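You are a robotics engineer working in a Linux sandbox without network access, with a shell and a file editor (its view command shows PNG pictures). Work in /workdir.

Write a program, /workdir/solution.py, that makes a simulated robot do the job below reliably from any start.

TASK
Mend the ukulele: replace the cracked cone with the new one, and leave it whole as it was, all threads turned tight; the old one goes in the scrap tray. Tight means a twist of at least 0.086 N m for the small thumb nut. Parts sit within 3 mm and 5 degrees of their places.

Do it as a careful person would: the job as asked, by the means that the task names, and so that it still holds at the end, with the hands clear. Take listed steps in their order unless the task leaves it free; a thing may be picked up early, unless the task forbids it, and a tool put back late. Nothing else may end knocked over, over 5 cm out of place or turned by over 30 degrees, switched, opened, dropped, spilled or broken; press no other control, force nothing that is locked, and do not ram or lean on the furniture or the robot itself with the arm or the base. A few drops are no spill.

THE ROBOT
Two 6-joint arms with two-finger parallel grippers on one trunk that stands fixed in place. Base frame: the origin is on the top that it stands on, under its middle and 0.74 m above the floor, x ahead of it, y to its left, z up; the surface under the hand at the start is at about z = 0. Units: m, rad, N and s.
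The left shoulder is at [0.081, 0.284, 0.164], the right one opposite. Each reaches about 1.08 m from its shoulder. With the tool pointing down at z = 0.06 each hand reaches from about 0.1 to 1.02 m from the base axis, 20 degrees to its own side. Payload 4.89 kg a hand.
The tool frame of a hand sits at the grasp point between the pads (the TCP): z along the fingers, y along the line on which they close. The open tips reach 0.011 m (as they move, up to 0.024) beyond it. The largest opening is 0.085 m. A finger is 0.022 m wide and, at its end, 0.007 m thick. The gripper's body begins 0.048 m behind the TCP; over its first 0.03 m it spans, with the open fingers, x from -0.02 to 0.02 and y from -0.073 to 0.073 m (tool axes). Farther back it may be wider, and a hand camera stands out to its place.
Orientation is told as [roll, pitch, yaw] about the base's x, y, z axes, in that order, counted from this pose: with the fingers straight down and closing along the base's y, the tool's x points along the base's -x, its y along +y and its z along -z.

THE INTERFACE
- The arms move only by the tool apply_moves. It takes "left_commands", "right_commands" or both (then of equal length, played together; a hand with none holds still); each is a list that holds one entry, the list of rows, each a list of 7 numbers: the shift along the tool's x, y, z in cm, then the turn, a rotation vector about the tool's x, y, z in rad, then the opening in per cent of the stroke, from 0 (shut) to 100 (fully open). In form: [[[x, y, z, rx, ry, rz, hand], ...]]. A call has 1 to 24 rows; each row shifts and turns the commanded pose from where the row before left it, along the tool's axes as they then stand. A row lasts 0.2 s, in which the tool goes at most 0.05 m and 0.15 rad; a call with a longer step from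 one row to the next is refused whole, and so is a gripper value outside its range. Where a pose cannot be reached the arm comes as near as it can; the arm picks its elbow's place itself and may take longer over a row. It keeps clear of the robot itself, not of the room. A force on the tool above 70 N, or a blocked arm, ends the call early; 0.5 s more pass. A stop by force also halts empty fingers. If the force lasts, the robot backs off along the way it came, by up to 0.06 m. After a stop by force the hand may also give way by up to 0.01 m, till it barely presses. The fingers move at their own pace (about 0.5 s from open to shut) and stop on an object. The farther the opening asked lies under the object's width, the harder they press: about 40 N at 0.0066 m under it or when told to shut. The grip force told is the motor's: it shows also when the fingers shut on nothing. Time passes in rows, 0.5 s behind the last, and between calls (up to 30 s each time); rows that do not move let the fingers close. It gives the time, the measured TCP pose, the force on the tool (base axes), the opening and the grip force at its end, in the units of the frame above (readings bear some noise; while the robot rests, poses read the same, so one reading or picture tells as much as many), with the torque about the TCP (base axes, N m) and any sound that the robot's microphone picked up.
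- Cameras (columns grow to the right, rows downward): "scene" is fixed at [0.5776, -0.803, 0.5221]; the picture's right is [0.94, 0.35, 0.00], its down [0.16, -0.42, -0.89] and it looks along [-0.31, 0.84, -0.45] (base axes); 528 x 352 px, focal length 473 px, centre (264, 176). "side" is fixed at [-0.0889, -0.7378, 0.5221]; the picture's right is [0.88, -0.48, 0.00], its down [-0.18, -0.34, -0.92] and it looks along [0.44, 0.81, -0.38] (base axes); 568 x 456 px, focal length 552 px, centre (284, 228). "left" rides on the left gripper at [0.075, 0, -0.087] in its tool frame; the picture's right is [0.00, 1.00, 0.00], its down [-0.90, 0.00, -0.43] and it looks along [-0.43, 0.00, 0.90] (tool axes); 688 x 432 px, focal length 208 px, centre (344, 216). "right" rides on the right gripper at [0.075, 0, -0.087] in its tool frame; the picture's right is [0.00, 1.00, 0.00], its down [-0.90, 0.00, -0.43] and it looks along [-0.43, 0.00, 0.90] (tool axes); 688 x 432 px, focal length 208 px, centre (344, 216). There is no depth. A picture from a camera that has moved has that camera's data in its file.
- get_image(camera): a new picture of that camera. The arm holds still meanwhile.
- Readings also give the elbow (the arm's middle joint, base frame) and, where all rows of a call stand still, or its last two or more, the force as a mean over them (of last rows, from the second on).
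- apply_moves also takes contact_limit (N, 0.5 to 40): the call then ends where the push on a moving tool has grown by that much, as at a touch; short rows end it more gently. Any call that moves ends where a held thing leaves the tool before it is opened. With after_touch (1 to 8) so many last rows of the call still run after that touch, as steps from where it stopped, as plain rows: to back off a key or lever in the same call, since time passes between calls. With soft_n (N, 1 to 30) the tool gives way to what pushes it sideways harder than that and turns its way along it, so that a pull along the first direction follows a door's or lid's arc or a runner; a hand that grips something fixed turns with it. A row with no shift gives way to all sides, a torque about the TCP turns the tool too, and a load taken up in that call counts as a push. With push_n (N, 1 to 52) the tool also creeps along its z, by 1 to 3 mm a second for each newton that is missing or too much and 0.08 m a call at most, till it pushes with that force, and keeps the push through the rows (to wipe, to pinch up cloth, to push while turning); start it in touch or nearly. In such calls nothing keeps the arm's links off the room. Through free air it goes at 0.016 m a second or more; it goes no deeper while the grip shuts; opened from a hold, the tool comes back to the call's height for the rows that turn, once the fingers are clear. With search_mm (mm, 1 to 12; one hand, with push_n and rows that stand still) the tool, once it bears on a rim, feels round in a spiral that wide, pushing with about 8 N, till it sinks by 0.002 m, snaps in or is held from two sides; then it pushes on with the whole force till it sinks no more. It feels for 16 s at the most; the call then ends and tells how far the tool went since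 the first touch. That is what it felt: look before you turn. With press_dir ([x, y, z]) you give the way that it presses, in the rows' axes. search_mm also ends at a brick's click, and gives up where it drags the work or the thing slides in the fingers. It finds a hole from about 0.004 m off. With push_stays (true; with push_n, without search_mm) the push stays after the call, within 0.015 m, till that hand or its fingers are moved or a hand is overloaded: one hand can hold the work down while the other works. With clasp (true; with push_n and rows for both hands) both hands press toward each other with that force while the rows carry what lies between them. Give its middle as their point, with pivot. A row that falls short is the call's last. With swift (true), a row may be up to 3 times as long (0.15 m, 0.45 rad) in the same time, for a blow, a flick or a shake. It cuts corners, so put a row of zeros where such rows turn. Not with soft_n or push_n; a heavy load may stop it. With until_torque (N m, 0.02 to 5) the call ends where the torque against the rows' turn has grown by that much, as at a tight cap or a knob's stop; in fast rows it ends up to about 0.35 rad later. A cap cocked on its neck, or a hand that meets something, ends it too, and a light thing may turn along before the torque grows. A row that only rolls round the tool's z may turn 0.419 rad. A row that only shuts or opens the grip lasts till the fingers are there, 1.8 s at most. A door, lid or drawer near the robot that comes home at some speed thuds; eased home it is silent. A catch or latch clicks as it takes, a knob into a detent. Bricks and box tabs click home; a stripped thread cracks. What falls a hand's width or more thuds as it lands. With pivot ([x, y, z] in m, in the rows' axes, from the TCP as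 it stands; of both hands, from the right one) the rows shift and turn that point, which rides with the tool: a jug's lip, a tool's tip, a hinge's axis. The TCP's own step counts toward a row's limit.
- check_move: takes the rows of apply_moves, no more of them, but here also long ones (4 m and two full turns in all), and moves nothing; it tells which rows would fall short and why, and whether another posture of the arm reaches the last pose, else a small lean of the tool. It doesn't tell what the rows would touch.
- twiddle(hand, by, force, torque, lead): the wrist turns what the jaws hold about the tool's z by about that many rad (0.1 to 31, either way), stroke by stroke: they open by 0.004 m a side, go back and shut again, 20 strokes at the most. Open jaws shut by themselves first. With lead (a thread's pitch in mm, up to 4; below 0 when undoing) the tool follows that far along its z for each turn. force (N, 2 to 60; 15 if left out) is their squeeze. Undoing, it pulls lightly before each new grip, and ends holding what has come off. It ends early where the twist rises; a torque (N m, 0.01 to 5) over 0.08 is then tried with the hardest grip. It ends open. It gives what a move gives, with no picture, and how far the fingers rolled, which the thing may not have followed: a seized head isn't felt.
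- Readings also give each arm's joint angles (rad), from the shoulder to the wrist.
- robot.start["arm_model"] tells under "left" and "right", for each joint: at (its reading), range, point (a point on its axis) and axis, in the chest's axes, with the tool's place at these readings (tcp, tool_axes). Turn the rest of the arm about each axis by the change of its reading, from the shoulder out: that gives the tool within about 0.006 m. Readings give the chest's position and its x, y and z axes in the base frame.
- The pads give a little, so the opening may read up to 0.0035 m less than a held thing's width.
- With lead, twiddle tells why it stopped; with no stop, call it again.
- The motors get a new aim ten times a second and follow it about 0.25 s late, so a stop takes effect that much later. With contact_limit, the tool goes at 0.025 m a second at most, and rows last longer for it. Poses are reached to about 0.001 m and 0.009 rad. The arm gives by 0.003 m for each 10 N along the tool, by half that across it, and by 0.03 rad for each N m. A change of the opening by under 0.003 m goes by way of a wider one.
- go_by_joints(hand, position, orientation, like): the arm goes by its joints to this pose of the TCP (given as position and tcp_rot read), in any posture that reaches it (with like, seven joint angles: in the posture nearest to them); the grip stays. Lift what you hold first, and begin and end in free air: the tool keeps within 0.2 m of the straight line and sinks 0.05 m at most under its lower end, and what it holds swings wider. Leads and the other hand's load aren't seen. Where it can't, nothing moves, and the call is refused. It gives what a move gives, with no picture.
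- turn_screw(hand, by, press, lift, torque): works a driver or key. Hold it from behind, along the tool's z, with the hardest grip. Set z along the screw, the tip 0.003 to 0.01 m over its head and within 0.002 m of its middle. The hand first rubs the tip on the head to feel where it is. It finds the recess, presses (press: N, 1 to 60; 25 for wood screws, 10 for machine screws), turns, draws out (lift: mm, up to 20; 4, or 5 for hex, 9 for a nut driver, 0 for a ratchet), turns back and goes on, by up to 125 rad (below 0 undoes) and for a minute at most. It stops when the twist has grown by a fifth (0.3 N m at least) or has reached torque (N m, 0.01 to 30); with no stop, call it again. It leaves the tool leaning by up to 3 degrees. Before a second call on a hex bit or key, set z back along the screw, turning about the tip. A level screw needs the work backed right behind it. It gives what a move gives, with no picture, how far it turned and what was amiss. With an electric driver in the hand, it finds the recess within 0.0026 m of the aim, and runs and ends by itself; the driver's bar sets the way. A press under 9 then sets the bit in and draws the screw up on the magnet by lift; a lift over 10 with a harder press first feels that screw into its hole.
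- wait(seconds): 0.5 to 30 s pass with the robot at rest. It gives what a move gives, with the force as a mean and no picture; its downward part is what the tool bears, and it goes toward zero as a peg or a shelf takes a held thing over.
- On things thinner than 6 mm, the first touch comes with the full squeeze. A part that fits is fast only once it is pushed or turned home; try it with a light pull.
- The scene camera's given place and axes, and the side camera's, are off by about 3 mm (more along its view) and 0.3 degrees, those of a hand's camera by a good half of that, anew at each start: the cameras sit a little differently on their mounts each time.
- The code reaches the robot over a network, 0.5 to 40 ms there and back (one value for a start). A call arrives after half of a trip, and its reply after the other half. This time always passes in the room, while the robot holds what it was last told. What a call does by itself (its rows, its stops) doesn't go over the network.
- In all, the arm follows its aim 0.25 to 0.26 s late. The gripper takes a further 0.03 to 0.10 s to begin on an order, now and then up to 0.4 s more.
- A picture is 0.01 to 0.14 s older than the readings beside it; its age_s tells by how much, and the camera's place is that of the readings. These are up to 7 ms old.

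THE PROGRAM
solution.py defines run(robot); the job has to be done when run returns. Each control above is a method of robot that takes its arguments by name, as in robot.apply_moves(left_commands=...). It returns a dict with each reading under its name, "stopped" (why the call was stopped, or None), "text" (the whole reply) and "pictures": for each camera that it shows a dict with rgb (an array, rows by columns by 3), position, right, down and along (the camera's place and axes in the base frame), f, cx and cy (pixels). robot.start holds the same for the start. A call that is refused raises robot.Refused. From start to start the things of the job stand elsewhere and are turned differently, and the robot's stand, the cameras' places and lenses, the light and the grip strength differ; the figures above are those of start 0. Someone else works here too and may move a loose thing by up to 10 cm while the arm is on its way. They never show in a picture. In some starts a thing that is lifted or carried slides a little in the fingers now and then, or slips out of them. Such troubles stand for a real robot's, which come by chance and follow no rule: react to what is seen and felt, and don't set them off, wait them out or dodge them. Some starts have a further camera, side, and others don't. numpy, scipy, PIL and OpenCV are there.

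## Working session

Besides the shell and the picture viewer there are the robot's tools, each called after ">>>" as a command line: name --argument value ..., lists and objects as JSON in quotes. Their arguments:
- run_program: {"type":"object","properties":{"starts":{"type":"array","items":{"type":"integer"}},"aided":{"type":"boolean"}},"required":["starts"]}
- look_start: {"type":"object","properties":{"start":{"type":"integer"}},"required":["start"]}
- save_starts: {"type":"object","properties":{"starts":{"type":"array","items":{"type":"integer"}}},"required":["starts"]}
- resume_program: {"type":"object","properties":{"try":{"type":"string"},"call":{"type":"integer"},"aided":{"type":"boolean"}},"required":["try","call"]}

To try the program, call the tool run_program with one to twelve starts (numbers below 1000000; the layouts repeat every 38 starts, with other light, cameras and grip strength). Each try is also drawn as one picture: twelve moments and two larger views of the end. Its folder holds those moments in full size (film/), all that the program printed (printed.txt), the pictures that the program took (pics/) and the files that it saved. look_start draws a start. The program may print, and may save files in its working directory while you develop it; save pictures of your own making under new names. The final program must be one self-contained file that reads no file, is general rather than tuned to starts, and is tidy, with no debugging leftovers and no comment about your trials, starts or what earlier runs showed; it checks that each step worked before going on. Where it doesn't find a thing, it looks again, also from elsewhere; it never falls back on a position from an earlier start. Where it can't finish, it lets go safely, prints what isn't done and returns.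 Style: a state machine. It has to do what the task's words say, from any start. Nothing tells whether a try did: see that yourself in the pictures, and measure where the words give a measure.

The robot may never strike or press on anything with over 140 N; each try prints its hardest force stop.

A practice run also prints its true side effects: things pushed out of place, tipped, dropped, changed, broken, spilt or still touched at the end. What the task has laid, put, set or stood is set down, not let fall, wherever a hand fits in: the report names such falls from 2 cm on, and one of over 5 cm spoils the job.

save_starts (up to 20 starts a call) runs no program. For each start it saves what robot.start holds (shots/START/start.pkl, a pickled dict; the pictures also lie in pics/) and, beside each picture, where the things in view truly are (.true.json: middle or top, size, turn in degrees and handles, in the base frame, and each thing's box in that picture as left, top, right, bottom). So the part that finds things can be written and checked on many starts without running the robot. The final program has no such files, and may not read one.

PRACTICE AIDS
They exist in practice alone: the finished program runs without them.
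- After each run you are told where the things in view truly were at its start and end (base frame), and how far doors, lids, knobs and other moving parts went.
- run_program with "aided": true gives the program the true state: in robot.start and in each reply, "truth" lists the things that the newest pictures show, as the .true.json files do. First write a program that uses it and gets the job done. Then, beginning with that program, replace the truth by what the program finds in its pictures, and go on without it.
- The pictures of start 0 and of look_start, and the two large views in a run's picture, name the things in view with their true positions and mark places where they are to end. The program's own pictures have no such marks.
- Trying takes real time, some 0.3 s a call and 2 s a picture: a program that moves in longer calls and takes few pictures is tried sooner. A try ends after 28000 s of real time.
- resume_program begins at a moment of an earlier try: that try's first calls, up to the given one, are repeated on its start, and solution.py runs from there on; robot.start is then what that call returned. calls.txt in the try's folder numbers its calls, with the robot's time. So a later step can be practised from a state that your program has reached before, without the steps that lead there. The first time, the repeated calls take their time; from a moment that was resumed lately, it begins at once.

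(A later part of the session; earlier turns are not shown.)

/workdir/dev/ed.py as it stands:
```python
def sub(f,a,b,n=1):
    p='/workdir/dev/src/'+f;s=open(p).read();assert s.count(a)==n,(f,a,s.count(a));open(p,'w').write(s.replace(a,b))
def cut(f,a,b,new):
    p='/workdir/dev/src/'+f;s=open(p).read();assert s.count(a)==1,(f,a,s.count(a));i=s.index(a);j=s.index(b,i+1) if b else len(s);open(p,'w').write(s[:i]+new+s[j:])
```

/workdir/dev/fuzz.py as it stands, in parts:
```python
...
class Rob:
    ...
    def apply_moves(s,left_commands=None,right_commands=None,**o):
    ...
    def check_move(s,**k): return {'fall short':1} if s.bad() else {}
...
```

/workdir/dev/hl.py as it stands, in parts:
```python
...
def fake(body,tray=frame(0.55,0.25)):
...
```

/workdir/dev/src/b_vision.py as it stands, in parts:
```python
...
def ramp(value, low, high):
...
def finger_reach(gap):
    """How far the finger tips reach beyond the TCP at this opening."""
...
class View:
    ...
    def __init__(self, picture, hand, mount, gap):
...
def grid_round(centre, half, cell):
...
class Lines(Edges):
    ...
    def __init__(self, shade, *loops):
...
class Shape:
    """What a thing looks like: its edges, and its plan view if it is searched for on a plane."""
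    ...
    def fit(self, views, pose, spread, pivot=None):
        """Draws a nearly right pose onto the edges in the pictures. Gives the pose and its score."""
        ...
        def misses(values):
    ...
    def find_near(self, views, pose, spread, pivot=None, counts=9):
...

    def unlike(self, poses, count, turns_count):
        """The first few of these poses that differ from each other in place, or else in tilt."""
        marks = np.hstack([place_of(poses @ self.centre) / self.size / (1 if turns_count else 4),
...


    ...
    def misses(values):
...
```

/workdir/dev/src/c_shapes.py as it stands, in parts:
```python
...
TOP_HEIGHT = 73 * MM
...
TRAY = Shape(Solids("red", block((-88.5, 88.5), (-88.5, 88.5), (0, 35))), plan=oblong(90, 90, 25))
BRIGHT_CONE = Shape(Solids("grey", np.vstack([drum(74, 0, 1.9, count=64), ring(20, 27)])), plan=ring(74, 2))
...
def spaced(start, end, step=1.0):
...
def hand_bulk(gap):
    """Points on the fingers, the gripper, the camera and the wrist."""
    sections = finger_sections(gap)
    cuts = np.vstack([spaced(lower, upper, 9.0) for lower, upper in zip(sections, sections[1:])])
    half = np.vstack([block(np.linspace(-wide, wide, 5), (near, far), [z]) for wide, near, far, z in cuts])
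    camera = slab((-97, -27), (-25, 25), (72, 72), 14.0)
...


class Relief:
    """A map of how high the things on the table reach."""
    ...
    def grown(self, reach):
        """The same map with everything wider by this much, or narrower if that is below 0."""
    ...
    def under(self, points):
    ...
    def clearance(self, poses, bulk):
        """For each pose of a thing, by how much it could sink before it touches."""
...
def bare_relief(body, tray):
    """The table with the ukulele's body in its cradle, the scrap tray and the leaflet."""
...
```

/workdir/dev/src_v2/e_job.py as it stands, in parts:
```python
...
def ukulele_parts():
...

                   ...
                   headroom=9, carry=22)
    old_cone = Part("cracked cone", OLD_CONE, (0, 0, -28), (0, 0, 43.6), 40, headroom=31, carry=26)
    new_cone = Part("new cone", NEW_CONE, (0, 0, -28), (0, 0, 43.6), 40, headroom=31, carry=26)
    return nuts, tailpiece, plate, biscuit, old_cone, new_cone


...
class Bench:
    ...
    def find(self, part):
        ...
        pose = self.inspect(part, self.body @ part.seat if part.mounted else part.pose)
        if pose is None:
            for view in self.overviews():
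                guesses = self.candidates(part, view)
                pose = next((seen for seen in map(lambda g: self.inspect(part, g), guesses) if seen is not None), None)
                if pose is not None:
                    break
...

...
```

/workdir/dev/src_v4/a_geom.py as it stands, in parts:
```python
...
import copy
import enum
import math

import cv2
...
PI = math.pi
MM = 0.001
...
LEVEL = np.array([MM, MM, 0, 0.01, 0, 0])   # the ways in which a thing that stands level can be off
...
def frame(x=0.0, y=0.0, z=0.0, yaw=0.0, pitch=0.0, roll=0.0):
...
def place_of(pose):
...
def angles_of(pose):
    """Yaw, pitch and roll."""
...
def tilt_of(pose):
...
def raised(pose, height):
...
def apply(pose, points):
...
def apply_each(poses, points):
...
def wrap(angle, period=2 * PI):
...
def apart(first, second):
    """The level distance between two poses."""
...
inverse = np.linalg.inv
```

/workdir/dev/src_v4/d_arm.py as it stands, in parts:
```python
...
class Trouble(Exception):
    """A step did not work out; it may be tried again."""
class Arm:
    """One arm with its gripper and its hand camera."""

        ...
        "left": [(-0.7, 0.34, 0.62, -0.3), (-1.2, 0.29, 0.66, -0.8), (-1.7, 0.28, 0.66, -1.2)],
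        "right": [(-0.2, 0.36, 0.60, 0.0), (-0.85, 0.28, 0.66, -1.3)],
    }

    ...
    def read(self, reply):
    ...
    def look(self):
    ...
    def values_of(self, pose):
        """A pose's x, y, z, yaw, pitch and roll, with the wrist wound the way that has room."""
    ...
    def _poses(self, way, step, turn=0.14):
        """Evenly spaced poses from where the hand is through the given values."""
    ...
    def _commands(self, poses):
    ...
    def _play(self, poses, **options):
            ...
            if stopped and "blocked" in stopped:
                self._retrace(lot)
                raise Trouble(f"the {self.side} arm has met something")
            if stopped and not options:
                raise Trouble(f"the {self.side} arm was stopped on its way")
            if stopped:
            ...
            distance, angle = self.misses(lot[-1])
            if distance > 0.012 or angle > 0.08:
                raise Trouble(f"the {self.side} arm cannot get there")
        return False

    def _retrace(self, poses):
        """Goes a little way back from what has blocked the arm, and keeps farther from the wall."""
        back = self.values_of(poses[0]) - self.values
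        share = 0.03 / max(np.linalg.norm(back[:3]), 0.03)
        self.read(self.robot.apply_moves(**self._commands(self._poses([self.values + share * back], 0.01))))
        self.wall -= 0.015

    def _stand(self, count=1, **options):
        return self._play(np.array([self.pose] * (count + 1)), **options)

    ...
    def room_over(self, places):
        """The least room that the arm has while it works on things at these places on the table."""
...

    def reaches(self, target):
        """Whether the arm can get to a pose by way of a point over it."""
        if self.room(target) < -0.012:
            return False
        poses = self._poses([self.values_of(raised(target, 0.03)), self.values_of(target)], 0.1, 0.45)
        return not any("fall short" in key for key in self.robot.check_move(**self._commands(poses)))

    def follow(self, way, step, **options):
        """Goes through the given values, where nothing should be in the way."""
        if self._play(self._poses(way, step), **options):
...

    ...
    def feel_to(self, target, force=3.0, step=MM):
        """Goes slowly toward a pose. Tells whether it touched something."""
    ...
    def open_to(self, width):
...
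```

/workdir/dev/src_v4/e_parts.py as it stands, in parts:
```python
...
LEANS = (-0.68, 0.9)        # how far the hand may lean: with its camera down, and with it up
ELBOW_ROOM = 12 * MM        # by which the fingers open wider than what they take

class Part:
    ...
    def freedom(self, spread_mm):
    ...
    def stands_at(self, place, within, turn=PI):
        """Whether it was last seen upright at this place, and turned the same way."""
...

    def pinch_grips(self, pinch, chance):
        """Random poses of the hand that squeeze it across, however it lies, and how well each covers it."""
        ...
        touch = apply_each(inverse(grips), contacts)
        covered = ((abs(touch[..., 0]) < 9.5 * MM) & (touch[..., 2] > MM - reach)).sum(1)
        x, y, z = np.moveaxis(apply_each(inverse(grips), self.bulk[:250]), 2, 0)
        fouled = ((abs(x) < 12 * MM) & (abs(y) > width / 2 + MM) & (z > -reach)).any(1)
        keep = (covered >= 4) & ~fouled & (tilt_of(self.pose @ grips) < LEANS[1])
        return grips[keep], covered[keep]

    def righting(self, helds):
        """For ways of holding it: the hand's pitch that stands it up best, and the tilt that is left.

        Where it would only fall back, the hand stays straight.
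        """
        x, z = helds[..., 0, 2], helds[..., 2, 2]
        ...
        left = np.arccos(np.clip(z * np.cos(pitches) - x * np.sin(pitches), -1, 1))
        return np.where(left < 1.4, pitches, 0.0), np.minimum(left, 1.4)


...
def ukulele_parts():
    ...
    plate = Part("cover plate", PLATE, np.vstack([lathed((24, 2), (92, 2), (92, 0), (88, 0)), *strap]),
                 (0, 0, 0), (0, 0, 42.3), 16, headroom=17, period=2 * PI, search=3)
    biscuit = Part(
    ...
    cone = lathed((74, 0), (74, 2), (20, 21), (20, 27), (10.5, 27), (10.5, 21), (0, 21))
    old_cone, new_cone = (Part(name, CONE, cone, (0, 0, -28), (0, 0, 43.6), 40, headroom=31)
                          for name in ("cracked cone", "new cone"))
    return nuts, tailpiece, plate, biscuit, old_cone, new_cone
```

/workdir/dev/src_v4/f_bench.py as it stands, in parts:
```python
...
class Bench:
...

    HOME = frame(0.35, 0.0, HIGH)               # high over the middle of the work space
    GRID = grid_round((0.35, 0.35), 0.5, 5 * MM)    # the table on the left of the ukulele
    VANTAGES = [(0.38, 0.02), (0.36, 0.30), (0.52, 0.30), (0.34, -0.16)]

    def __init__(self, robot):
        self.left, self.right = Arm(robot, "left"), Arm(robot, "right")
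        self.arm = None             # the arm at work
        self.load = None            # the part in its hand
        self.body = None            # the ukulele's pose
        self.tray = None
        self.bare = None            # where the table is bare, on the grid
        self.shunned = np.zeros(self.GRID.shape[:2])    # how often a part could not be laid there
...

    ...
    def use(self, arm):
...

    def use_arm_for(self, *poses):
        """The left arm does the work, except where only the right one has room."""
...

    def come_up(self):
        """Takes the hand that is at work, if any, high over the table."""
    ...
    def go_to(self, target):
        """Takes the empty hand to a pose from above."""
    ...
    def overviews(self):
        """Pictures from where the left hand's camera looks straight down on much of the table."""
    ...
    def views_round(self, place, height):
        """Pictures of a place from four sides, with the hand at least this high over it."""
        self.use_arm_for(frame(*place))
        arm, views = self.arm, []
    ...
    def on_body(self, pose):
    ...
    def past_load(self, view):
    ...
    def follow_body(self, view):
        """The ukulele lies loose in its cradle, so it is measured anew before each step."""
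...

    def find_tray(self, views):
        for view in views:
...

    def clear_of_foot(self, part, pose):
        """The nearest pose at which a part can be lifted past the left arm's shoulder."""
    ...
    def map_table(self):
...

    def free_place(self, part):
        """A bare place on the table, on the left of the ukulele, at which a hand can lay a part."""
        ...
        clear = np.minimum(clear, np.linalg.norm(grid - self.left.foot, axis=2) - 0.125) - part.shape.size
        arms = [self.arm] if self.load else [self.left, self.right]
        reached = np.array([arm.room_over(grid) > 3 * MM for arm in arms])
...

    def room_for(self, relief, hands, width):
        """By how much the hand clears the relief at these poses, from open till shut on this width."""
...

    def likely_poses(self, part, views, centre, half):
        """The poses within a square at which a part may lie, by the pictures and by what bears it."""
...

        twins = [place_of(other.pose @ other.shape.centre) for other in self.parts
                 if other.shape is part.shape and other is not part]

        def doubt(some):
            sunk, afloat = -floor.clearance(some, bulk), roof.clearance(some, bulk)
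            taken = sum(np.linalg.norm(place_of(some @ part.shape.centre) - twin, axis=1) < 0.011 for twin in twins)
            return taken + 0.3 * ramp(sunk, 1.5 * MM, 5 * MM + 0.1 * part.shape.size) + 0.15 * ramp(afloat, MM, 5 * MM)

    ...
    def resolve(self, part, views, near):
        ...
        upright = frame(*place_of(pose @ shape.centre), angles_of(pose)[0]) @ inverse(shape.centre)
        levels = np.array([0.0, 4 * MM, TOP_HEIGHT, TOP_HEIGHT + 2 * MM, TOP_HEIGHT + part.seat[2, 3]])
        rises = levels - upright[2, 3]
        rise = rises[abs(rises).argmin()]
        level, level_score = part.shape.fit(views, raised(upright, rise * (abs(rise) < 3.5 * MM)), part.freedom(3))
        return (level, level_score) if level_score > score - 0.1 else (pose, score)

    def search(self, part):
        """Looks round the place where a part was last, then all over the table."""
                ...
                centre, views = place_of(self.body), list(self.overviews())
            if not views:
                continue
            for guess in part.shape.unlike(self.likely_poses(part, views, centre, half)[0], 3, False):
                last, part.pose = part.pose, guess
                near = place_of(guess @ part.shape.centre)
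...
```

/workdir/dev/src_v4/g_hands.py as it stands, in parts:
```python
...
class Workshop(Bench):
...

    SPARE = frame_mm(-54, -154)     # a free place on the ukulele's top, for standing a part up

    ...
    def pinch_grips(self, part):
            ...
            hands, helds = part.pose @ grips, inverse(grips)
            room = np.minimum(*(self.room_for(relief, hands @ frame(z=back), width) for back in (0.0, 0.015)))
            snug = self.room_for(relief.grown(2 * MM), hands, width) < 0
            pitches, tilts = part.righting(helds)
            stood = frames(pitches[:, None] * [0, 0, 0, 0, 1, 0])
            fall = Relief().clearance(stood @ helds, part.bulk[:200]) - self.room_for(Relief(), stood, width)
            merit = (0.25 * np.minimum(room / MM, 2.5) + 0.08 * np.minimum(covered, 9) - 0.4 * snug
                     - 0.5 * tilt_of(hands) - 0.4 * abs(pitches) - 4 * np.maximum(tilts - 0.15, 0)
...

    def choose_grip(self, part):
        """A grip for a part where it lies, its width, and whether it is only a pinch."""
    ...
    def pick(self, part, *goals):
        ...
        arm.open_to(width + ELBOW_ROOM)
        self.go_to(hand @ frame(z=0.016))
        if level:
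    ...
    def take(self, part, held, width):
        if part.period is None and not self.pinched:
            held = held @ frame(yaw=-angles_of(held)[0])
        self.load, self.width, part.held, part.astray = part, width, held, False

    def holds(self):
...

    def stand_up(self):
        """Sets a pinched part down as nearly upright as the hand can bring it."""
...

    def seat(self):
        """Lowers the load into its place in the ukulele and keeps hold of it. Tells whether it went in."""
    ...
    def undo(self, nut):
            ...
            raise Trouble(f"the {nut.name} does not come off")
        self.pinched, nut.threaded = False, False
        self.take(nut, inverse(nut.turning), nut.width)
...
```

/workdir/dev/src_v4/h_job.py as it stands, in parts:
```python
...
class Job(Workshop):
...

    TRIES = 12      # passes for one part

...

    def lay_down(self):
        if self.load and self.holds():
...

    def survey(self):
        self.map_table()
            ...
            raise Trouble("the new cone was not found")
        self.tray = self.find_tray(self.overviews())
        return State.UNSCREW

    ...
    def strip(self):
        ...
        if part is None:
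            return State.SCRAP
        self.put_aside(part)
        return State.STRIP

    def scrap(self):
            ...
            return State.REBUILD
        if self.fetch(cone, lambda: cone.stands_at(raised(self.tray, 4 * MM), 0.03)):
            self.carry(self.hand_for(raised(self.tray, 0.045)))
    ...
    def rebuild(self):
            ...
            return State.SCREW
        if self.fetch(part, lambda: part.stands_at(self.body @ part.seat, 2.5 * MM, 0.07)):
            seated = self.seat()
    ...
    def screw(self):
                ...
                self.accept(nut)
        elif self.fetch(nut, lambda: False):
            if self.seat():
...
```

```bash
cd /workdir; cat > dev/rs.py <<'EOF'
import re,glob,sys,collections,math
d=collections.defaultdict(list)
for f in glob.glob('/workdir/runs/'+sys.argv[1]+'_start*/log.txt'):
    for l in open(f):
        m=re.search(r'resolve (.*?) \(.*-> \(<(\S+) (\S+) (\S+)\|(\S+) (\S+) (\S+)> (\S+)\) TRUE\((\S+) (\S+) f(\S+) y\S+ t(\S+)\)',l)
        if m:
            n=m[1].split()[-1];x,y,z,yw,p,r,s,tx,ty,tf,tt=map(float,m.groups()[1:])
            t=math.degrees(math.acos(math.cos(math.radians(p))*math.cos(math.radians(r))))
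            ok=math.hypot(x-tx,y-ty)<13 and abs(t-tt)<15
            d[n,ok].append(round(s,2))
for k in sorted(d): print(k,*sorted(d[k]))
EOF
python dev/rs.py '01[578]'; grep -h "INJECT (" runs/018_start*/log.txt | sed 's/.*INJECT//; s/<.*//' | sort | uniq -c; grep -h "left the tool" runs/01[578]_start*/log.txt | wc -l; for f in runs/01[578]_start*/log.txt; do grep -B1 "STOP.*left the tool" $f | grep -v STOP > /dev/null; awk '/> pick|> undo/{p=$0} /STOP.*left the tool/{sub(/.*> (pick|undo) /,"",p); print p}' $f; done | sort | uniq -c
```

```text
('bridge', True) 0.82 0.83 0.83 0.85 0.86 0.86 0.87 0.88 0.88 0.88 0.9 0.9 0.9 0.9 0.9 0.9 0.9 0.9 0.91 0.92 0.93
('cone', True) 0.53 0.64 0.65 0.7 0.74 0.85 0.85 0.87 0.97 0.99 0.99 1.01
('nut', False) 0.3 0.5 0.53 0.54 0.54 0.59
('nut', True) 0.67 0.68 0.7 0.75 0.76 0.77 0.78 0.78 0.78 0.79 0.79 0.8 0.81 0.83 0.84 0.84 0.84 0.84 0.86 0.86 0.86 0.86 0.86 0.86 0.87 0.87 0.87 0.88 0.88 0.88 0.89 0.89 0.91 0.92
('plate', True) 0.51 0.8 0.82 0.82 0.87 0.93 0.93 0.93 0.93 0.94 0.94 0.94 0.94 0.94 0.94 0.94
('tailpiece', False) 0.59
('tailpiece', True) 0.45 0.46 0.47 0.49 0.51 0.51 0.51 0.56 0.56 0.59 0.6 0.61 0.61 0.63 0.64 0.65 0.66 0.66 0.66 0.67 0.68 0.7 0.71 0.71 0.75 0.86 0.86 0.89 0.9 0.91 0.93 0.95
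      4  ('biscuit bridge', False) 
      6  ('biscuit bridge', True) 
      1  ('cover plate', False) 
      3  ('cover plate', True) 
      3  ('cracked cone', False) 
      1  ('far nut', False) 
      3  ('far nut', True) 
      4  ('near nut', False) 
      1  ('near nut', True) 
      4  ('new cone', True) 
      4  ('tail nut', False) 
      3  ('tail nut', True) 
      5  ('tailpiece', False) 
      3  ('tailpiece', True) 
11
      4 biscuit bridge
      4 new cone
      1 tail nut
      2 tailpiece
```

```bash
cd /workdir; cp -r dev/src dev/src_v5; sed -i 's/ELBOW_ROOM/SLACK/g; s/turns_count/by_turn/g' dev/src/*.py; cat > /tmp/e.py <<'EOF'
exec(open('/workdir/dev/ed.py').read())
# ---- shapes
sub('c_shapes.py','''    cuts = np.vstack([spaced(lower, upper, 9.0) for lower, upper in zip(sections, sections[1:])])
''','''    cuts = np.vstack([spaced(*sections[at:at + 2], step) for at, step in enumerate((3.0, 9.0, 9.0, 9.0, 9.0))])
''')
sub('b_vision.py','''        """The first few of these poses that differ from each other in place, or else in tilt."""''',
'''        """The first few of these poses that differ from each other in place or, if asked, in how they are turned."""''')
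# ---- arm
sub('d_arm.py','''(-0.85, 0.28, 0.66, -1.3)],''','''(-0.85, 0.28, 0.66, -1.3), (-1.7, 0.28, 0.66, -1.9)],''')
sub('d_arm.py','''                self._retrace(lot)
                raise Trouble(f"the {self.side} arm has met something")
''','''                self._retrace(lot)
                self.wall -= 0.015
                raise Trouble(f"the {self.side} arm has met something")
''')
sub('d_arm.py','''            if distance > 0.012 or angle > 0.08:
''','''            if distance > 0.012 or angle > 0.08:
                self._retrace(lot)
''')
cut('d_arm.py','    def _retrace(','    def _stand(','''    def _retrace(self, poses):
        """Goes back to the first of the poses along which the hand has got stuck."""
        nearest = np.argmin([np.dot(self.misses(pose), [1.0, 0.1]) for pose in poses])
        back = self._poses([self.values_of(pose) for pose in poses[nearest::-1]], 0.03)
        for first in range(0, len(back) - 1, 24):
            self.read(self.robot.apply_moves(**self._commands(back[first:first + 25])))

''')
cut('d_arm.py','    def reaches(','    def follow(','''    def reaches(self, target):
        """Whether the arm can get to a pose by way of a point over it."""
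        if self.room(target) < -0.012:
            return False
        near = target @ frame(z=0.016)
        poses = [*self._poses([self.values_of(raised(near, 0.04))], 0.1, 0.45), raised(near, 0.02), near, target]
        return not any("fall short" in key for key in self.robot.check_move(**self._commands(np.array(poses))))

''')
# ---- parts
sub('e_parts.py','''SLACK = 12 * MM        # by which the fingers open wider than what they take
''','''SLACK = 12 * MM             # by which the fingers open wider than what they take
SCANT_SLACK = 7 * MM        # the same in a tight spot
''')
sub('e_parts.py','''        covered = ((abs(touch[..., 0]) < 9.5 * MM) & (touch[..., 2] > MM - reach)).sum(1)
        x, y, z = np.moveaxis(apply_each(inverse(grips), self.bulk[:250]), 2, 0)
        fouled = ((abs(x) < 12 * MM) & (abs(y) > width / 2 + MM) & (z > -reach)).any(1)
        keep = (covered >= 4) & ~fouled & (tilt_of(self.pose @ grips) < LEANS[1])
        return grips[keep], covered[keep]
''','''        cover = ramp(abs(touch[..., 0]), 10 * MM, 5 * MM) * (touch[..., 2] > MM - reach)
        around = self.bulk[np.linalg.norm(self.bulk - contacts.mean(axis=0), axis=1) < 0.04]
        x, y, z = np.moveaxis(apply_each(inverse(grips), around[:350]), 2, 0)
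        fouled = ((abs(x) < 12 * MM) & (abs(y) > width / 2 + MM) & (z > -reach)).any(1)
        keep = ((cover > 0.1).sum(1) >= 4) & ~fouled & (tilt_of(self.pose @ grips) < LEANS[1])
        return grips[keep], cover[keep].sum(1)
''')
sub('e_parts.py','''        Where it would only fall back, the hand stays straight.
''','''        What lies upside down is first laid on its side. Where it would only fall back, the hand stays straight.
''')
sub('e_parts.py','''        return np.where(left < 1.4, pitches, 0.0), np.minimum(left, 1.4)
''','''        futile = max(1.4, tilt_of(self.pose) - 1.05)
        return np.where(left < futile, pitches, 0.0), np.minimum(left, futile)
''')
sub('e_parts.py','''(0, 0, 42.3), 16, headroom=17, period=2 * PI, search=3)''','''(0, 0, 42.3), 16, headroom=17, period=2 * PI, search=3,
                 pinches=[(16, [0, 1, 0], spaced((-12, 0, 24), (12, 0, 24)))])''')
sub('e_parts.py','''(0, 0, 43.6), 40, headroom=31)
''','''(0, 0, 43.6), 40, headroom=31,
                               pinches=[(40, None, spaced((0, 0, 22), (0, 0, 27), 0.5))])
''')
# ---- bench
sub('f_bench.py','''    GRID = grid_round((0.35, 0.35), 0.5, 5 * MM)    # the table on the left of the ukulele
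''','''    GRID = grid_round((0.35, 0.25), 0.5, 5 * MM)    # the part of the table that is used
''')
cut('f_bench.py','    def use_arm_for(','    def come_up(','''    def arms_for(self, *poses):
        """Both arms, the fitter one first. The left does the work, except where only the right has room."""
        left, right = (arm.room_over(place_of(np.array(poses))).min() for arm in (self.left, self.right))
        return (self.left, self.right) if left > -5 * MM or left > right else (self.right, self.left)

''')
sub('f_bench.py','self.use_arm_for(frame(*place))','self.use(self.arms_for(frame(*place))[0])')
cut('f_bench.py','    def find_tray(','    def clear_of_foot(','''    def spot(self, shape, yaws, count, wanted=lambda pose: True):
        """The pose at which a thing that stands on the table shows best in the overviews, or None."""
        self.use(self.left)
        spread = LEVEL * 8 * [1, 1, 1, len(yaws) > 1, 1, 1]
        best, best_score = None, 0.55
        for view in self.overviews():
            for guess in filter(wanted, shape.spots(view, place_of(view.hand), 0.45, 0.0, yaws, count)):
                pose, score = shape.find_near([view], guess, spread)
                if score > best_score:
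                    best, best_score = pose, score
        return best

    def find_tray(self):
        tray = self.spot(TRAY, np.arange(12) * PI / 24, 2)
        if tray is None:
            raise Trouble("the scrap tray was not found")
        self.tray = tray

    def spot_new_cone(self):
        """Where the new cone lies flat on the table, or None."""
        taken = (self.plate.pose, self.old_cone.pose, frame(*self.left.foot))
        return self.spot(BRIGHT_CONE, [0.0], 5,
                         lambda pose: pose[1, 3] > self.body[1, 3] and all(apart(pose, other) > 0.1 for other in taken))

''')
cut('f_bench.py','    def free_place(','        arms = [self.arm] if','''    def clear_table(self, relief):
        """For each place on the grid, how far it is from the nearest thing that is not bare table."""
        bare = self.bare * (relief.under(self.GRID) == 0)
        clear = cv2.distanceTransform(np.pad(bare, 1), cv2.DIST_L2, 5)[1:-1, 1:-1] * 5 * MM
        return np.minimum(clear, np.linalg.norm(self.GRID - self.left.foot, axis=2) - 0.125)

    def free_place(self, part):
        """A bare place on the table, on the left of the ukulele, at which a hand can lay a part."""
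        grid, cone = self.GRID, self.new_cone
        clear = self.clear_table(bare_relief(self.body, self.tray))
        for pose in (cone.pose, self.clear_of_foot(cone, cone.pose)):
            clear = np.minimum(clear, np.linalg.norm(grid - place_of(pose)[:2], axis=2) - cone.shape.size)
        clear -= part.shape.size
''')
cut('f_bench.py','    def room_for(','    def likely_poses(','''    def room_for(self, relief, hands, width, slack=SLACK):
        """By how much the hand clears the relief at these poses, from open till shut on this width."""
        sunk = finger_reach(width) - finger_reach(width + slack)
        return relief.clearance(hands, hand_bulk(width + slack) - [0, 0, sunk])

    def true_grips(self, part, arm):
        """A part's true grips that have room, the handiest for this arm first."""
        hands = part.true_grips(part.pose, arm.easy_yaw)
        room = self.room_for(self.relief(part), hands, part.width)
        yaws = np.array([angles_of(hand)[0] for hand in hands])
        merit = np.minimum(room / MM, 0.0) - 0.5 * abs(wrap(yaws - arm.easy_yaw)) - 0.1 * abs(wrap(yaws - arm.mid_yaw))
        return [hands[at] for at in np.argsort(-merit) if room[at] > -2.5 * MM and tilt_of(hands[at]) < LEANS[1]]

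    def inspect(self, part, least=0.6):
        """Looks at a part's place from close above. Gives its pose if it stands there."""
        self.use(self.arms_for(part.pose)[0])
        arm = self.arm
        hands = [*self.true_grips(part, arm)[:4], frame(*place_of(part.pose @ part.grasp), arm.easy_yaw)]
        hand = next(filter(arm.reaches, (raised(hand, max(0.032, part.headroom + 0.02)) for hand in hands)), None)
        if hand is None:
            return None
        arm.open_to(part.width + 0.03)
        self.go_to(hand)
        view = arm.look()
        if self.on_body(part.pose):
            self.follow_body(view)
        pose, score = part.shape.find_near([view], part.pose, part.freedom(9), counts=13)
        return pose if score > least else None

''')
sub('f_bench.py','''        twins = [place_of(other.pose @ other.shape.centre) for other in self.parts
''','''        twins = [place_of(other.pose @ other.shape.centre)[:2] for other in self.parts
''')
sub('f_bench.py','''            taken = sum(np.linalg.norm(place_of(some @ part.shape.centre) - twin, axis=1) < 0.011 for twin in twins)
''','''            middles = place_of(some @ part.shape.centre)[:, :2]
            taken = sum(np.linalg.norm(middles - twin, axis=1) < 0.012 for twin in twins)
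''')
sub('f_bench.py','''        levels = np.array([0.0, 4 * MM, TOP_HEIGHT, TOP_HEIGHT + 2 * MM, TOP_HEIGHT + part.seat[2, 3]])
        rises = levels - upright[2, 3]
        rise = rises[abs(rises).argmin()]
''','''        rise = -self.relief(part).grown(-3 * MM).clearance(upright[None], part.bulk)[0]
''')
cut('f_bench.py','    def search(',None,'''    def sightings(self, part):
        """Poses at which a lost part may lie and their scores: round its last place, then all over the table."""
        last = part.pose
        for half in (0.16, 0.4):
            if half < 0.2:
                centre = place_of(last)
                views = self.views_round(np.array([*centre[:2], TOP_HEIGHT]), 0.13)
            else:
                self.use(self.left)
                centre, views = place_of(self.body), list(self.overviews())
            guesses = self.likely_poses(part, views, centre, half)[0] if views else []
            for guess in part.shape.unlike(guesses, 3, False) if len(guesses) else []:
                part.pose, near = guess, place_of(guess @ part.shape.centre)
                try:
                    close = self.views_round(near, 0.05 + 0.5 * part.shape.size)
                finally:
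                    part.pose = last
                if len(close) > 1:
                    yield self.resolve(part, close, near)

    def search(self, part):
        best, best_score = None, 0.45
        for pose, score in self.sightings(part):
            if score > best_score:
                best, best_score = pose, score
            if score > 0.63:
                break
        if best is None:
            raise Trouble(f"the {part.name} was not found")
        return best

    def find(self, part):
        """Finds a part: standing where it was left, else wherever it has got to."""
        if not part.astray and tilt_of(part.pose) < 0.01:
            pose = self.inspect(part)
            if pose is None and part is self.new_cone and not self.on_body(part.pose):
                moved = self.spot_new_cone()
                if moved is not None:
                    part.pose = moved
                    pose = self.inspect(part)
            part.pose, part.astray = (part.pose, True) if pose is None else (pose, False)
        if part.astray:
            part.pose, part.astray = self.search(part), False
''')
# ---- hands
cut('g_hands.py','    SPARE = frame_mm','    def pinch_grips(','''    def __init__(self, robot):
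        super().__init__(robot)
        self.width = 0.0            # of the load between the pads
        self.makeshift = False      # whether the load has to be set down and taken anew
        self.tried = []             # the hand's poses in the grips that have failed since the last good one

''')
sub('g_hands.py','''            room = np.minimum(*(self.room_for(relief, hands @ frame(z=back), width) for back in (0.0, 0.015)))
            snug = self.room_for(relief.grown(2 * MM), hands, width) < 0
''','''            room = np.minimum(*(self.room_for(relief, hands @ frame(z=back), width, SCANT_SLACK) for back in (0, 0.015)))
            snug = sum(self.room_for(relief.grown(2 * MM), hands, width, slack) < 0 for slack in (SCANT_SLACK, SLACK))
''')
sub('g_hands.py','''- 0.4 * snug''','''- 0.3 * snug''')
cut('g_hands.py','    def choose_grip(','        self.go_to(hand @ frame(z=0.016))','''    def failures_like(self, hand):
        """How often a grip much like this one has failed."""
        changes = [inverse(other) @ hand for other in self.tried]
        return sum(np.linalg.norm(place_of(change)) < 0.012 and tilt_of(change) < 0.15 and abs(change[1, 1]) > 0.97
                   for change in changes)

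    def choose_grip(self, part, goal):
        """Brings in an arm that can take a part where it lies. Gives the grip, its width, and whether it is a pinch."""
        for arm in self.arms_for(part.pose, goal):
            for pinch in (False, True):
                grips = self.pinch_grips(part) if pinch else [(hand, part.width) for hand in self.true_grips(part, arm)]
                grips = [(hand, width) for hand, width in grips
                         if arm.room(hand) > -0.012 and self.failures_like(hand) < (1 if pinch else 2)]
                for hand, width in grips[:200:5] if pinch else grips[:8]:
                    self.use(arm)
                    if arm.reaches(hand):
                        return hand, width, pinch
        self.tried, part.astray = [], True
        raise Trouble(f"the fingers have no room at the {part.name}")

    def pick(self, part, goal):
        """Takes hold of a part that has just been found, to bring it to a goal."""
        hand, width, pinch = self.choose_grip(part, goal)
        arm = self.arm
        self.tried.append(hand)
        self.makeshift = pinch or arm.room_over(place_of(goal)) < -0.012
        level = tilt_of(part.pose) < 0.01 and not pinch
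        tight = pinch and self.room_for(self.relief(part).grown(2 * MM), hand[None], width)[0] < 0
        arm.open_to(width + (SCANT_SLACK if tight else SLACK))
''')
sub('g_hands.py','''        if part.period is None and not self.pinched:
''','''        if part.period is None and not self.makeshift:
''')
sub('g_hands.py','''part.held, part.astray = part, width, held, False
''','''part.held, part.astray, self.tried = part, width, held, False, []
''')
cut('g_hands.py','    def stand_up(','    def seat(','''    def flat_places(self, part):
        """Places on the ukulele's top and on the table with room for a part, the nearest first."""
        relief, reach = self.relief(), part.shape.size + 6 * MM
        on_top = np.all([abs(relief.grown(way * reach).under(self.GRID) - TOP_HEIGHT) < MM for way in (1, -1)], axis=0)
        good = (on_top | (self.clear_table(relief) > reach + 5 * MM)) & (self.left.room_over(self.GRID) > 0)
        places = np.dstack([self.GRID, on_top * TOP_HEIGHT])[::2, ::2][good[::2, ::2]]
        return places[np.argsort(np.linalg.norm(places - place_of(self.arm.pose @ part.held), axis=1))]

    def standing_hands(self):
        """Flat places, and poses of the hand that set the load down there as nearly upright as can be."""
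        arm, part = self.arm, self.load
        hand = frame(pitch=float(part.righting(part.held)[0]))
        stood = hand @ part.held
        hand = frame(*-place_of(stood @ part.shape.centre)[:2], -apply(stood, part.bulk)[:, 2].min()) @ hand
        grips = [(hand, self.width), (frame(yaw=angles_of(stood)[0] * bool(part.period)) @ part.grasp, part.width)]
        needs = [min(self.room_for(Relief(), grip[None], width)[0] - MM, 5 * MM) for grip, width in grips]
        turns = np.array([frame(yaw=arm.values[3] + step * PI / 6) for step in sorted(range(-5, 7), key=abs)])
        relief = self.relief().grown(6 * MM)
        for place in self.flat_places(part):
            spots = frame(*place) @ turns
            roomy = np.all([(self.room_for(relief, spots @ grip, width) > need) & (arm.room(spots @ grip) > 0)
                            for (grip, width), need in zip(grips, needs)], axis=0)
            for spot in spots[roomy][:2]:
                yield spot, spot @ hand

    def stand_up(self):
        """Sets down a load that is in a makeshift grip, where it can be taken anew."""
        for place, hand in itertools.islice(self.standing_hands(), 60):
            if self.arm.reaches(hand):
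                return self.set_down(place, hand)
        self.lay_down()
        raise Trouble("there is no place to stand a part up")

    def lay_down(self):
        """Lowers the load, if there is one, on to whatever is under it."""
        part = self.load
        if part and self.holds():
            self.arm.feel_to(raised(self.arm.pose, -0.2), step=3 * MM)
            self.let_go(self.arm.pose @ part.held)
            part.astray = True

''')
sub('g_hands.py','self.pinched, nut.threaded = False, False','self.makeshift, nut.threaded = False, False')
sub('a_geom.py','import enum\n','import enum\nimport itertools\n')
# ---- job
cut('h_job.py','    def lay_down(','    def survey(','''    def fetch(self, part, goal, within, turn=PI):
        """Tells whether a part is in the hand with a true grip. If it stands at its goal it is left alone."""
        if not self.load:
            self.find(part)
            if part.stands_at(goal, within, turn):
                self.finish(part)
                return False
            self.pick(part, goal)
        if self.makeshift:
            self.stand_up()
        return self.load is not None

    def fetch_to_fit(self, part, within):
        """As fetch. The grip on a small part is exact enough only if it was taken from its shelf."""
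        if not self.fetch(part, self.body @ part.seat, within, 0.07):
            return False
        if part.small and not part.stands_at(self.body @ part.shelf, 0.01):
            self.set_down(self.body @ part.shelf)
        return self.load is not None

    def put_aside(self, part):
        if part.small:
            if self.fetch(part, self.body @ part.shelf, 6 * MM, 0.3):
                self.set_down(self.body @ part.shelf)
        else:
            if self.bare_place is None:
                self.map_table()
            if self.bare_place is None or self.load:
                self.bare_place = self.free_place(part)
            if self.fetch(part, self.bare_place, 0.015):
                self.set_down(self.bare_place)

    def is_threaded(self, nut):
        """Whether a nut is on its stud. One that the fingers have missed or lost is looked for."""
        if nut.astray:
            self.find(nut)
            nut.threaded = apart(nut.pose, self.body @ nut.seat) < 2.5 * MM and tilt_of(nut.pose) < 0.2
        return nut.threaded

''')
sub('h_job.py','''        self.tray = self.find_tray(self.overviews())
        return State.UNSCREW''','''        self.find_tray()
        return State.UNSCREW''')
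cut('h_job.py','        if self.fetch(cone, lambda','        return State.SCRAP\n\n    def rebuild','''        if self.fetch(cone, raised(self.tray, 4 * MM), 0.03):
            self.carry(self.hand_for(raised(self.tray, 0.045)))
            view = self.past_load(self.arm.look())
            pose, score = max((TRAY.find_near([view], self.tray, LEVEL * spread, counts=13) for spread in (8, 30)),
                              key=lambda fit: fit[1])
            if score > 0.5:
                self.tray = pose
                self.set_down(raised(pose, 4 * MM))
            else:
                self.seat()
                self.let_go(self.body @ cone.seat)
                self.find_tray()
''')
sub('h_job.py','self.fetch(part, lambda: part.stands_at(self.body @ part.seat, 2.5 * MM, 0.07))','self.fetch_to_fit(part, 2.5 * MM)')
sub('h_job.py','self.fetch(nut, lambda: False)','self.fetch_to_fit(nut, 0.0)')
sub('h_job.py','TRIES = 12 ','TRIES = 20 ')
EOF
python /tmp/e.py; grep -n "pinched\|use_arm_for\|SPARE" dev/src/*.py dev/*.py /tmp/m1.py /tmp/m4.py | cut -c1-120; cat dev/fuzz.py
```

```text
# kinematic mock with random troubles: only looks for Python errors
import sys,traceback,collections,io,contextlib
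exec(open('/workdir/dev/hl.py').read())
REC={}
for d in sorted(glob.glob('/workdir/runs/015_start*'))[:12:3]:
    ps=[pickle.load(open(f,'rb')) for f in sorted(glob.glob(d+'/p*.pkl'))]
    last=[p for p in ps if p['tray'] is not None][0]
    ov={tuple(p['hand'][:2,3].round(2)):p for p in ps if p['side']=='left' and abs(p['hand'][2,3]-.35)<.003}
    REC[d]=(last['body'],last['tray'],last['poses']['new cone'],{k:V(p) for k,p in ov.items()})
del ps
class Rob:
    class Refused(Exception): pass
    def __init__(s,rng,p):
        s.start=FakeRobot.start;s.rng=rng;s.p=p;s.n=0
        s.v={k:np.array([*s.start[k+'_position'],0,0,0.]) for k in ('left','right')};s.gap={'left':.085,'right':.085};s.w=None
    def bad(s,k=1): return s.rng.random()<s.p*k
    def reply(s,st=None,**k):
        s.n+=1;r={'stopped':st,**k}
        for a,v in s.v.items():
            r[a+'_position']=list(v[:3]);r[a+'_tcp_rot']=[v[5],v[4],wrap(v[3])];r[a+'_finger_gap']=s.gap[a];r[a+'_joint angles']=[0]*6+[v[3]*(1 if a=='left' else -1)]
        return r
    def apply_moves(s,left_commands=None,right_commands=None,**o):
        a='left' if left_commands else 'right';rows=np.array((left_commands or right_commands)[0])
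        assert 1<=len(rows)<=24 and np.isfinite(rows).all()
        assert np.linalg.norm(rows[:,:3],axis=1).max()<=5 and np.linalg.norm(rows[:,3:6],axis=1).max()<=.15,rows
        assert 0<=rows[0,6]<=100,rows[0,6]
        fr={f.f_code.co_name:f for f,_ in traceback.walk_stack(sys._getframe())};st=None
        if 'contact_limit' in o and s.bad(.15): rows=rows[:len(rows)//2];st='touch'
        elif s.bad(.01): rows=rows[:len(rows)//2];st=s.rng.choice(['blocked','left the tool','force'])
        for r in rows:
            D=np.eye(4);D[:3,3]=r[:3]*TOOL_AXES/100;D[:3,:3]=Rotation.from_rotvec(r[3:6]*TOOL_AXES).as_matrix();T=frame(*s.v[a])@D;y,p,ro=angles_of(T)
            s.v[a]=np.array([*T[:3,3],s.v[a][3]+wrap(y-s.v[a][3]),p,ro])
            if 'lower' in fr and 'feel_to' in fr and s.v[a][2]<fr['lower'].f_locals['hand'][2,3] and not s.bad(.02):
                st='touch';s.v[a][2]=fr['lower'].f_locals['hand'][2,3]+.005*s.bad(3);break
        if len(rows):
            if rows[0,6]>0: s.gap[a]=rows[0,6]*.00085
            elif 'shut' in fr: s.gap[a]=0 if s.bad() else fr['pick'].f_locals['width'] if 'pick' in fr else .034
            elif s.bad(.08): s.gap[a]=0;st='left the tool'
        return s.reply(st)
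    def check_move(s,**k): return {'fall short':1} if s.bad() else {}
    def twiddle(s,hand,by,**k):
        n=[f for f,_ in traceback.walk_stack(sys._getframe()) if f.f_code.co_name=='turn'][0].f_locals['nut'];s.gap[hand]=.026
        if s.bad(.4): return s.reply('nothing between',**{'fingers rolled':0})
        if by<0 and n.turned+by<0: s.gap[hand]=.018;return s.reply('come off',**{'fingers rolled':n.turned})
        if by>0 and (n.turned+by>38 or s.bad(.3)): return s.reply('rose to the torque',**{'fingers rolled':max(0,min(by,38-n.turned))})
        return s.reply(None,**{'fingers rolled':abs(by)})
cnt=collections.Counter()
for seed in range(int(sys.argv[1]),int(sys.argv[2])):
    rng=np.random.default_rng(seed);body,tray,cone,ov=REC[rng.choice(list(REC))];rb=Rob(rng,rng.choice([0,.03,.08,.15,.3]) if seed else 0)
    Arm.look=lambda a:ov.get(tuple(a.pose[:2,3].round(2)),next(iter(ov.values())))
    Shape.find_near=lambda s,v,pose,*a,**k:(pose,.1 if rb.bad(.6) else .9)
    Shape.fit=lambda s,v,pose,*a,**k:(pose,.1 if rb.bad(.6) else .9)
    Shape.scan=lambda s,v,pose,*a,**k:pose
    Shape.spots=lambda s,*a:[] if rb.bad() else [{BODY:body,TRAY:tray,BRIGHT_CONE:cone}[s]]
    def hunt(s,views,poses,doubt,spin):
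        fr={f.f_code.co_name:f for f,_ in traceback.walk_stack(sys._getframe())};part=fr['likely_poses'].f_locals['part'];doubt(poses[:10])
        return poses[:0] if rb.bad() else poses[:2] if rng.random()<.3 else np.array([frame(*place_of(part.pose),angles_of(body)[0])])
    Shape.hunt=hunt
    calibrate=lambda views,shape,pose,mount:(mount,pose,.1 if rb.bad() else .9)
    out=io.StringIO();t=time.time()
    try:
        with contextlib.redirect_stdout(out): Job(rb).run()
        L=out.getvalue().strip().split('\n');print(seed,rb.p,rb.n,len(L),'%.0fs'%(time.time()-t),L[-1][:50],'|',L[-2][-70:] if len(L)>1 and 'Not' in L[-1] else '',flush=True)
    except Exception: print(seed,rb.p,'CRASH',traceback.format_exc()[-420:],flush=True)
```

```bash
cd /workdir; cat > /tmp/e.py <<'EOF'
exec(open('/workdir/dev/ed.py').read())
sub('f_bench.py','''            guesses = self.likely_poses(part, views, centre, half)[0] if views else []
            for guess in part.shape.unlike(guesses, 3, False) if len(guesses) else []:
''','''            if not views:
                continue
            for guess in part.shape.unlike(self.likely_poses(part, views, centre, half)[0], 3, False):
''')
sub('f_bench.py','''            part.pose, part.astray = (part.pose, True) if pose is None else (pose, False)
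''','''            if pose is None:
                part.astray = True
            else:
                part.pose = pose
''')
EOF
python /tmp/e.py
cat > /tmp/tr.py <<'EOF'
exec(open('/workdir/dev/hl.py').read())
for d in sorted(glob.glob('/workdir/runs/01[78]_start*')):
    ps=[pickle.load(open(f,'rb')) for f in sorted(glob.glob(d+'/p*.pkl'))[:22]]
    ov={tuple(p['hand'][:2,3].round(2)):p for p in ps if p['side']=='left' and abs(p['hand'][2,3]-.35)<.003 and p['body'] is not None}
    body=ps[-1]['body'];j=fake(body);j.use=lambda a:None
    vs=[V(p) for p in ov.values()];j.overviews=lambda:iter(vs)
    T={t['name']:t for p in ps for t in p['truth'] or [] if 'centre' in t}
    sc=[];fn=Shape.find_near
    def f(s,*a,**k):
        r=fn(s,*a,**k);sc.append(r);return r
    Shape.find_near=f
    j.find_tray();a=sc[:];sc.clear();c=j.spot_new_cone();Shape.find_near=fn
    def rep(sc,t): 
        e=[np.linalg.norm(p[:2,3]-t['centre'][:2])*1000 for p,s in sc];b=int(np.argmax([s for p,s in sc]))
        return 'best %.2f err %.1f wrong %.2f'%(sc[b][1],e[b],max([s for (p,s),x in zip(sc,e) if x>8],default=0))
    print(d[-12:],len(vs),'tray',rep(a,T['scrap tray']),'| cone',rep(sc,T['new cone']),flush=True)
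EOF
OMP_NUM_THREADS=1 python /tmp/tr.py & 
cat > /tmp/pc.py <<'EOF'
exec(open('/workdir/dev/hl.py').read())
def mk(body):
    j=fake(body);j.use=lambda a:setattr(j,'arm',a);Arm.reaches=lambda a,t:a.room(t)>-0.012
    for p in j.parts:
        if p.small: p.pose=body@p.shelf
    j.plate.pose=frame(.25,.42);j.old_cone.pose=raised(j.tray,.004);j.new_cone.pose=body@j.new_cone.seat
    j.bare=np.ones(j.GRID.shape[:2],np.uint8)*((j.GRID[...,0]>0.02)&(j.GRID[...,1]<.55)).astype(np.uint8);return j
def F(x,y,z,a,b,c): return frame(x*MM,y*MM,z*MM,*np.radians([a,b,c]))
def show(j,p,onlypinch=False):
    t=time.time()
    try:
        if onlypinch: h,w=j.pinch_grips(p)[0];pin=True
        else: h,w,pin=j.choose_grip(p,j.body)
    except Trouble as e: print(p.name,e);return
    j.makeshift=True;j.take(p,inverse(h)@p.pose,w);j.arm.pose=h;j.arm.values=j.arm.values_of(h);t1=time.time()
    pl,hand=next(j.standing_hands())
    print(p.name,j.arm.side,fmt(h),w,pin,'held',fmt(p.held),'\n    ->',fmt(inverse(j.body)@pl),fmt(hand),'tilt %.0f'%np.degrees(tilt_of(hand@p.held)),'%.1fs %.1fs'%(t1-t,time.time()-t1));j.load=None;j.arm=j.left
j=mk(frame(.257,-.02,.073));p=j.new_cone;p.pose=F(206.3,66,49.3,3,-31.5,-28.1);show(j,p);show(j,p,True)
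j=mk(frame(.357,.03,.073));p=j.biscuit;p.pose=F(368.8,-17.8,53.7,3,5.4,18.6);show(j,p)
j=mk(frame(.307,-.02,.073));p=j.tailpiece;j.plate.pose=j.body
p.pose=F(348.3,-67,75,2,0,0);show(j,p);p.pose=F(253.3,-172.3,73,124,0,0);show(j,p);p.pose=F(321.7,-118.1,75,-7,0,0);show(j,p)
p.pose=j.body@p.shelf;p=j.nuts[0];p.pose=F(253,-164,88,0,0,180);show(j,p);p.pose=F(252.4,-164.5,81.5,3,-40,89.9);show(j,p)
p.pose=F(180,-20,15,0,0,180);show(j,p);p.pose=j.body@p.shelf
p=j.plate;p.pose=F(300,170,35,0,0,-25);show(j,p);show(j,p,True);p.pose=F(170,30,40,0,-35,0);show(j,p)
EOF
OMP_NUM_THREADS=1 python /tmp/pc.py > /tmp/pc.out 2>&1; wait; cat /tmp/pc.out
```

```text
s/017_start0 4 tray best 0.94 err 1.5 wrong 0.02 | cone best 1.00 err 1.7 wrong 0.33
/017_start12 4 tray best 0.94 err 4.7 wrong 0.13 | cone best 1.00 err 1.2 wrong 0.38
/017_start15 4 tray best 0.98 err 1.4 wrong 0.02 | cone best 1.00 err 1.6 wrong 0.33
/017_start19 4 tray best 0.99 err 2.0 wrong 0.15 | cone best 0.99 err 0.6 wrong 0.31
/017_start25 4 tray best 1.00 err 1.7 wrong 0.13 | cone best 1.00 err 0.6 wrong 0.39
/017_start26 4 tray best 1.00 err 1.8 wrong 0.00 | cone best 1.00 err 0.8 wrong 0.39
/017_start27 3 tray best 0.97 err 1.9 wrong 0.00 | cone best 1.00 err 0.7 wrong 0.25
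/017_start28 4 tray best 0.99 err 2.2 wrong 0.26 | cone best 1.00 err 1.9 wrong 0.37
s/017_start3 4 tray best 0.96 err 0.7 wrong 0.35 | cone best 0.94 err 0.4 wrong 0.38
/017_start33 4 tray best 0.99 err 1.7 wrong 0.15 | cone best 1.00 err 0.8 wrong 0.31
/017_start34 4 tray best 0.96 err 1.9 wrong 0.22 | cone best 1.00 err 1.0 wrong 0.33
s/017_start7 3 tray best 0.90 err 4.2 wrong 0.49 | cone best 1.00 err 0.4 wrong 0.35
/018_start42 4 tray best 0.99 err 1.8 wrong 0.44 | cone best 1.00 err 1.4 wrong 0.39
/018_start48 4 tray best 1.00 err 1.6 wrong 0.21 | cone best 1.00 err 0.9 wrong 0.31
/018_start49 4 tray best 0.99 err 2.4 wrong 0.00 | cone best 1.00 err 1.1 wrong 0.34
/018_start52 3 tray best 0.87 err 3.7 wrong 0.00 | cone best 1.00 err 1.0 wrong 0.37
/018_start54 4 tray best 1.00 err 1.1 wrong 0.00 | cone best 1.00 err 1.2 wrong 0.37
/018_start55 3 tray best 0.90 err 4.2 wrong 0.46 | cone best 1.00 err 1.3 wrong 0.38
/018_start56 3 tray best 0.99 err 1.8 wrong 0.00 | cone best 1.00 err 0.9 wrong 0.32
/018_start58 4 tray best 1.00 err 2.9 wrong 0.50 | cone best 1.00 err 0.3 wrong 0.35
/018_start59 4 tray best 0.99 err 1.7 wrong 0.23 | cone best 1.00 err 1.1 wrong 0.21
/018_start61 4 tray best 0.99 err 1.7 wrong 0.34 | cone best 1.00 err 1.0 wrong 0.00
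/018_start62 4 tray best 0.98 err 1.8 wrong 0.06 | cone best 1.00 err 0.9 wrong 0.24
/018_start67 4 tray best 1.00 err 2.5 wrong 0.00 | cone best 1.00 err 0.9 wrong 0.36
new cone left [185.01, 86.62, 83.25] [50.12, -13.05, -42.21] 0.04 True held [-9.78, 0.0, -43.99] [-46.37, 8.04, -8.35] 
    -> [-47.0, 220.0, -73.0] [50.12, 0.0, 0.0] [210.49, 200.58, 45.06] [50.12, -11.57, 0.0] tilt 0 0.7s 1.0s
new cone left [186.39, 86.6, 83.16] [-158.56, 8.72, 36.97] 0.04 True held [-5.74, 0.0, -43.98] [152.76, -8.77, 4.49] 
    -> [-47.0, 220.0, -73.0] [-158.56, 0.0, 0.0] [211.73, 200.68, 44.32] [-158.56, -9.84, 0.0] tilt 0 0.3s 0.7s
biscuit bridge left [372.95, -30.1, 90.69] [3.0, 5.4, 18.6] 0.004 False held [-0.0, -0.0, -39.2] [-0.0, 0.0, -0.0] 
    -> [-57.0, -150.0, 0.0] [3.0, 0.0, 0.0] [300.0, -120.0, 112.2] [3.0, 0.0, 0.0] tilt 0 0.0s 0.2s
tailpiece left [348.82, -81.99, 98.3] [-88.0, 0.0, 0.0] 0.034 False held [-15.0, 0.0, -23.3] [90.0, 0.0, 0.0] 
    -> [-167.0, -50.0, -73.0] [-88.0, 0.0, 0.0] [140.52, -84.99, 23.3] [-88.0, 0.0, 0.0] tilt 0 0.0s 0.2s
tailpiece the fingers have no room at the tailpiece
tailpiece the fingers have no room at the tailpiece
near nut left [252.62, -176.61, 99.73] [88.29, -50.68, 0.0] 0.018000000000000002 True held [-1.08, 0.0, -17.19] [-88.92, 1.32, 129.33] 
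    -> [-57.0, -140.0, 0.0] [-151.71, 0.0, 0.0] [231.19, -170.13, 90.36] [-151.71, 51.57, 0.0] tilt 78 2.1s 0.1s
near nut left [252.77, -187.95, 101.99] [-84.89, 42.94, 3.18] 0.018000000000000002 True held [-3.16, 0.0, -30.98] [117.79, -26.52, 40.27] 
    -> [-57.0, -140.0, 0.0] [35.11, 0.0, 0.0] [235.23, -170.38, 99.91] [35.11, -38.96, 0.0] tilt 8 4.2s 0.1s
near nut left [169.94, -20.89, 27.79] [5.06, -4.46, -0.0] 0.018000000000000002 True held [9.07, -0.0, -13.53] [-5.07, 4.44, 179.61] 
    -> [-147.0, -0.0, -73.0] [5.06, 0.0, 0.0] [151.54, -20.75, 29.19] [5.06, 0.0, 0.0] tilt 176 2.4s 0.1s
cover plate left [300.0, 187.88, 73.34] [0.0, 0.0, -25.0] 0.016 False held [0.0, 0.0, -42.3] [0.0, 0.0, -0.0] 
    -> [-7.0, 230.0, -73.0] [-0.0, 0.0, 0.0] [300.0, 210.0, 42.3] [-0.0, 0.0, 0.0] tilt 0 0.0s 1.1s
cover plate left [291.75, 189.12, 76.01] [0.0, -0.01, -25.0] 0.016 True held [8.25, 0.0, -45.25] [0.0, 0.01, 0.0] 
    -> [-7.0, 230.0, -73.0] [0.0, 0.0, 0.0] [291.75, 210.0, 45.25] [0.0, -0.01, 0.0] tilt 0 2.3s 1.0s
cover plate left [145.74, 30.0, 74.65] [0.0, -35.0, 0.0] 0.016 False held [0.0, 0.0, -42.3] [0.0, 0.0, 0.0] 
    -> [-97.0, 230.0, -73.0] [-0.0, 0.0, 0.0] [210.0, 210.0, 42.3] [-0.0, 0.0, 0.0] tilt 0 0.0s 1.2s
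```

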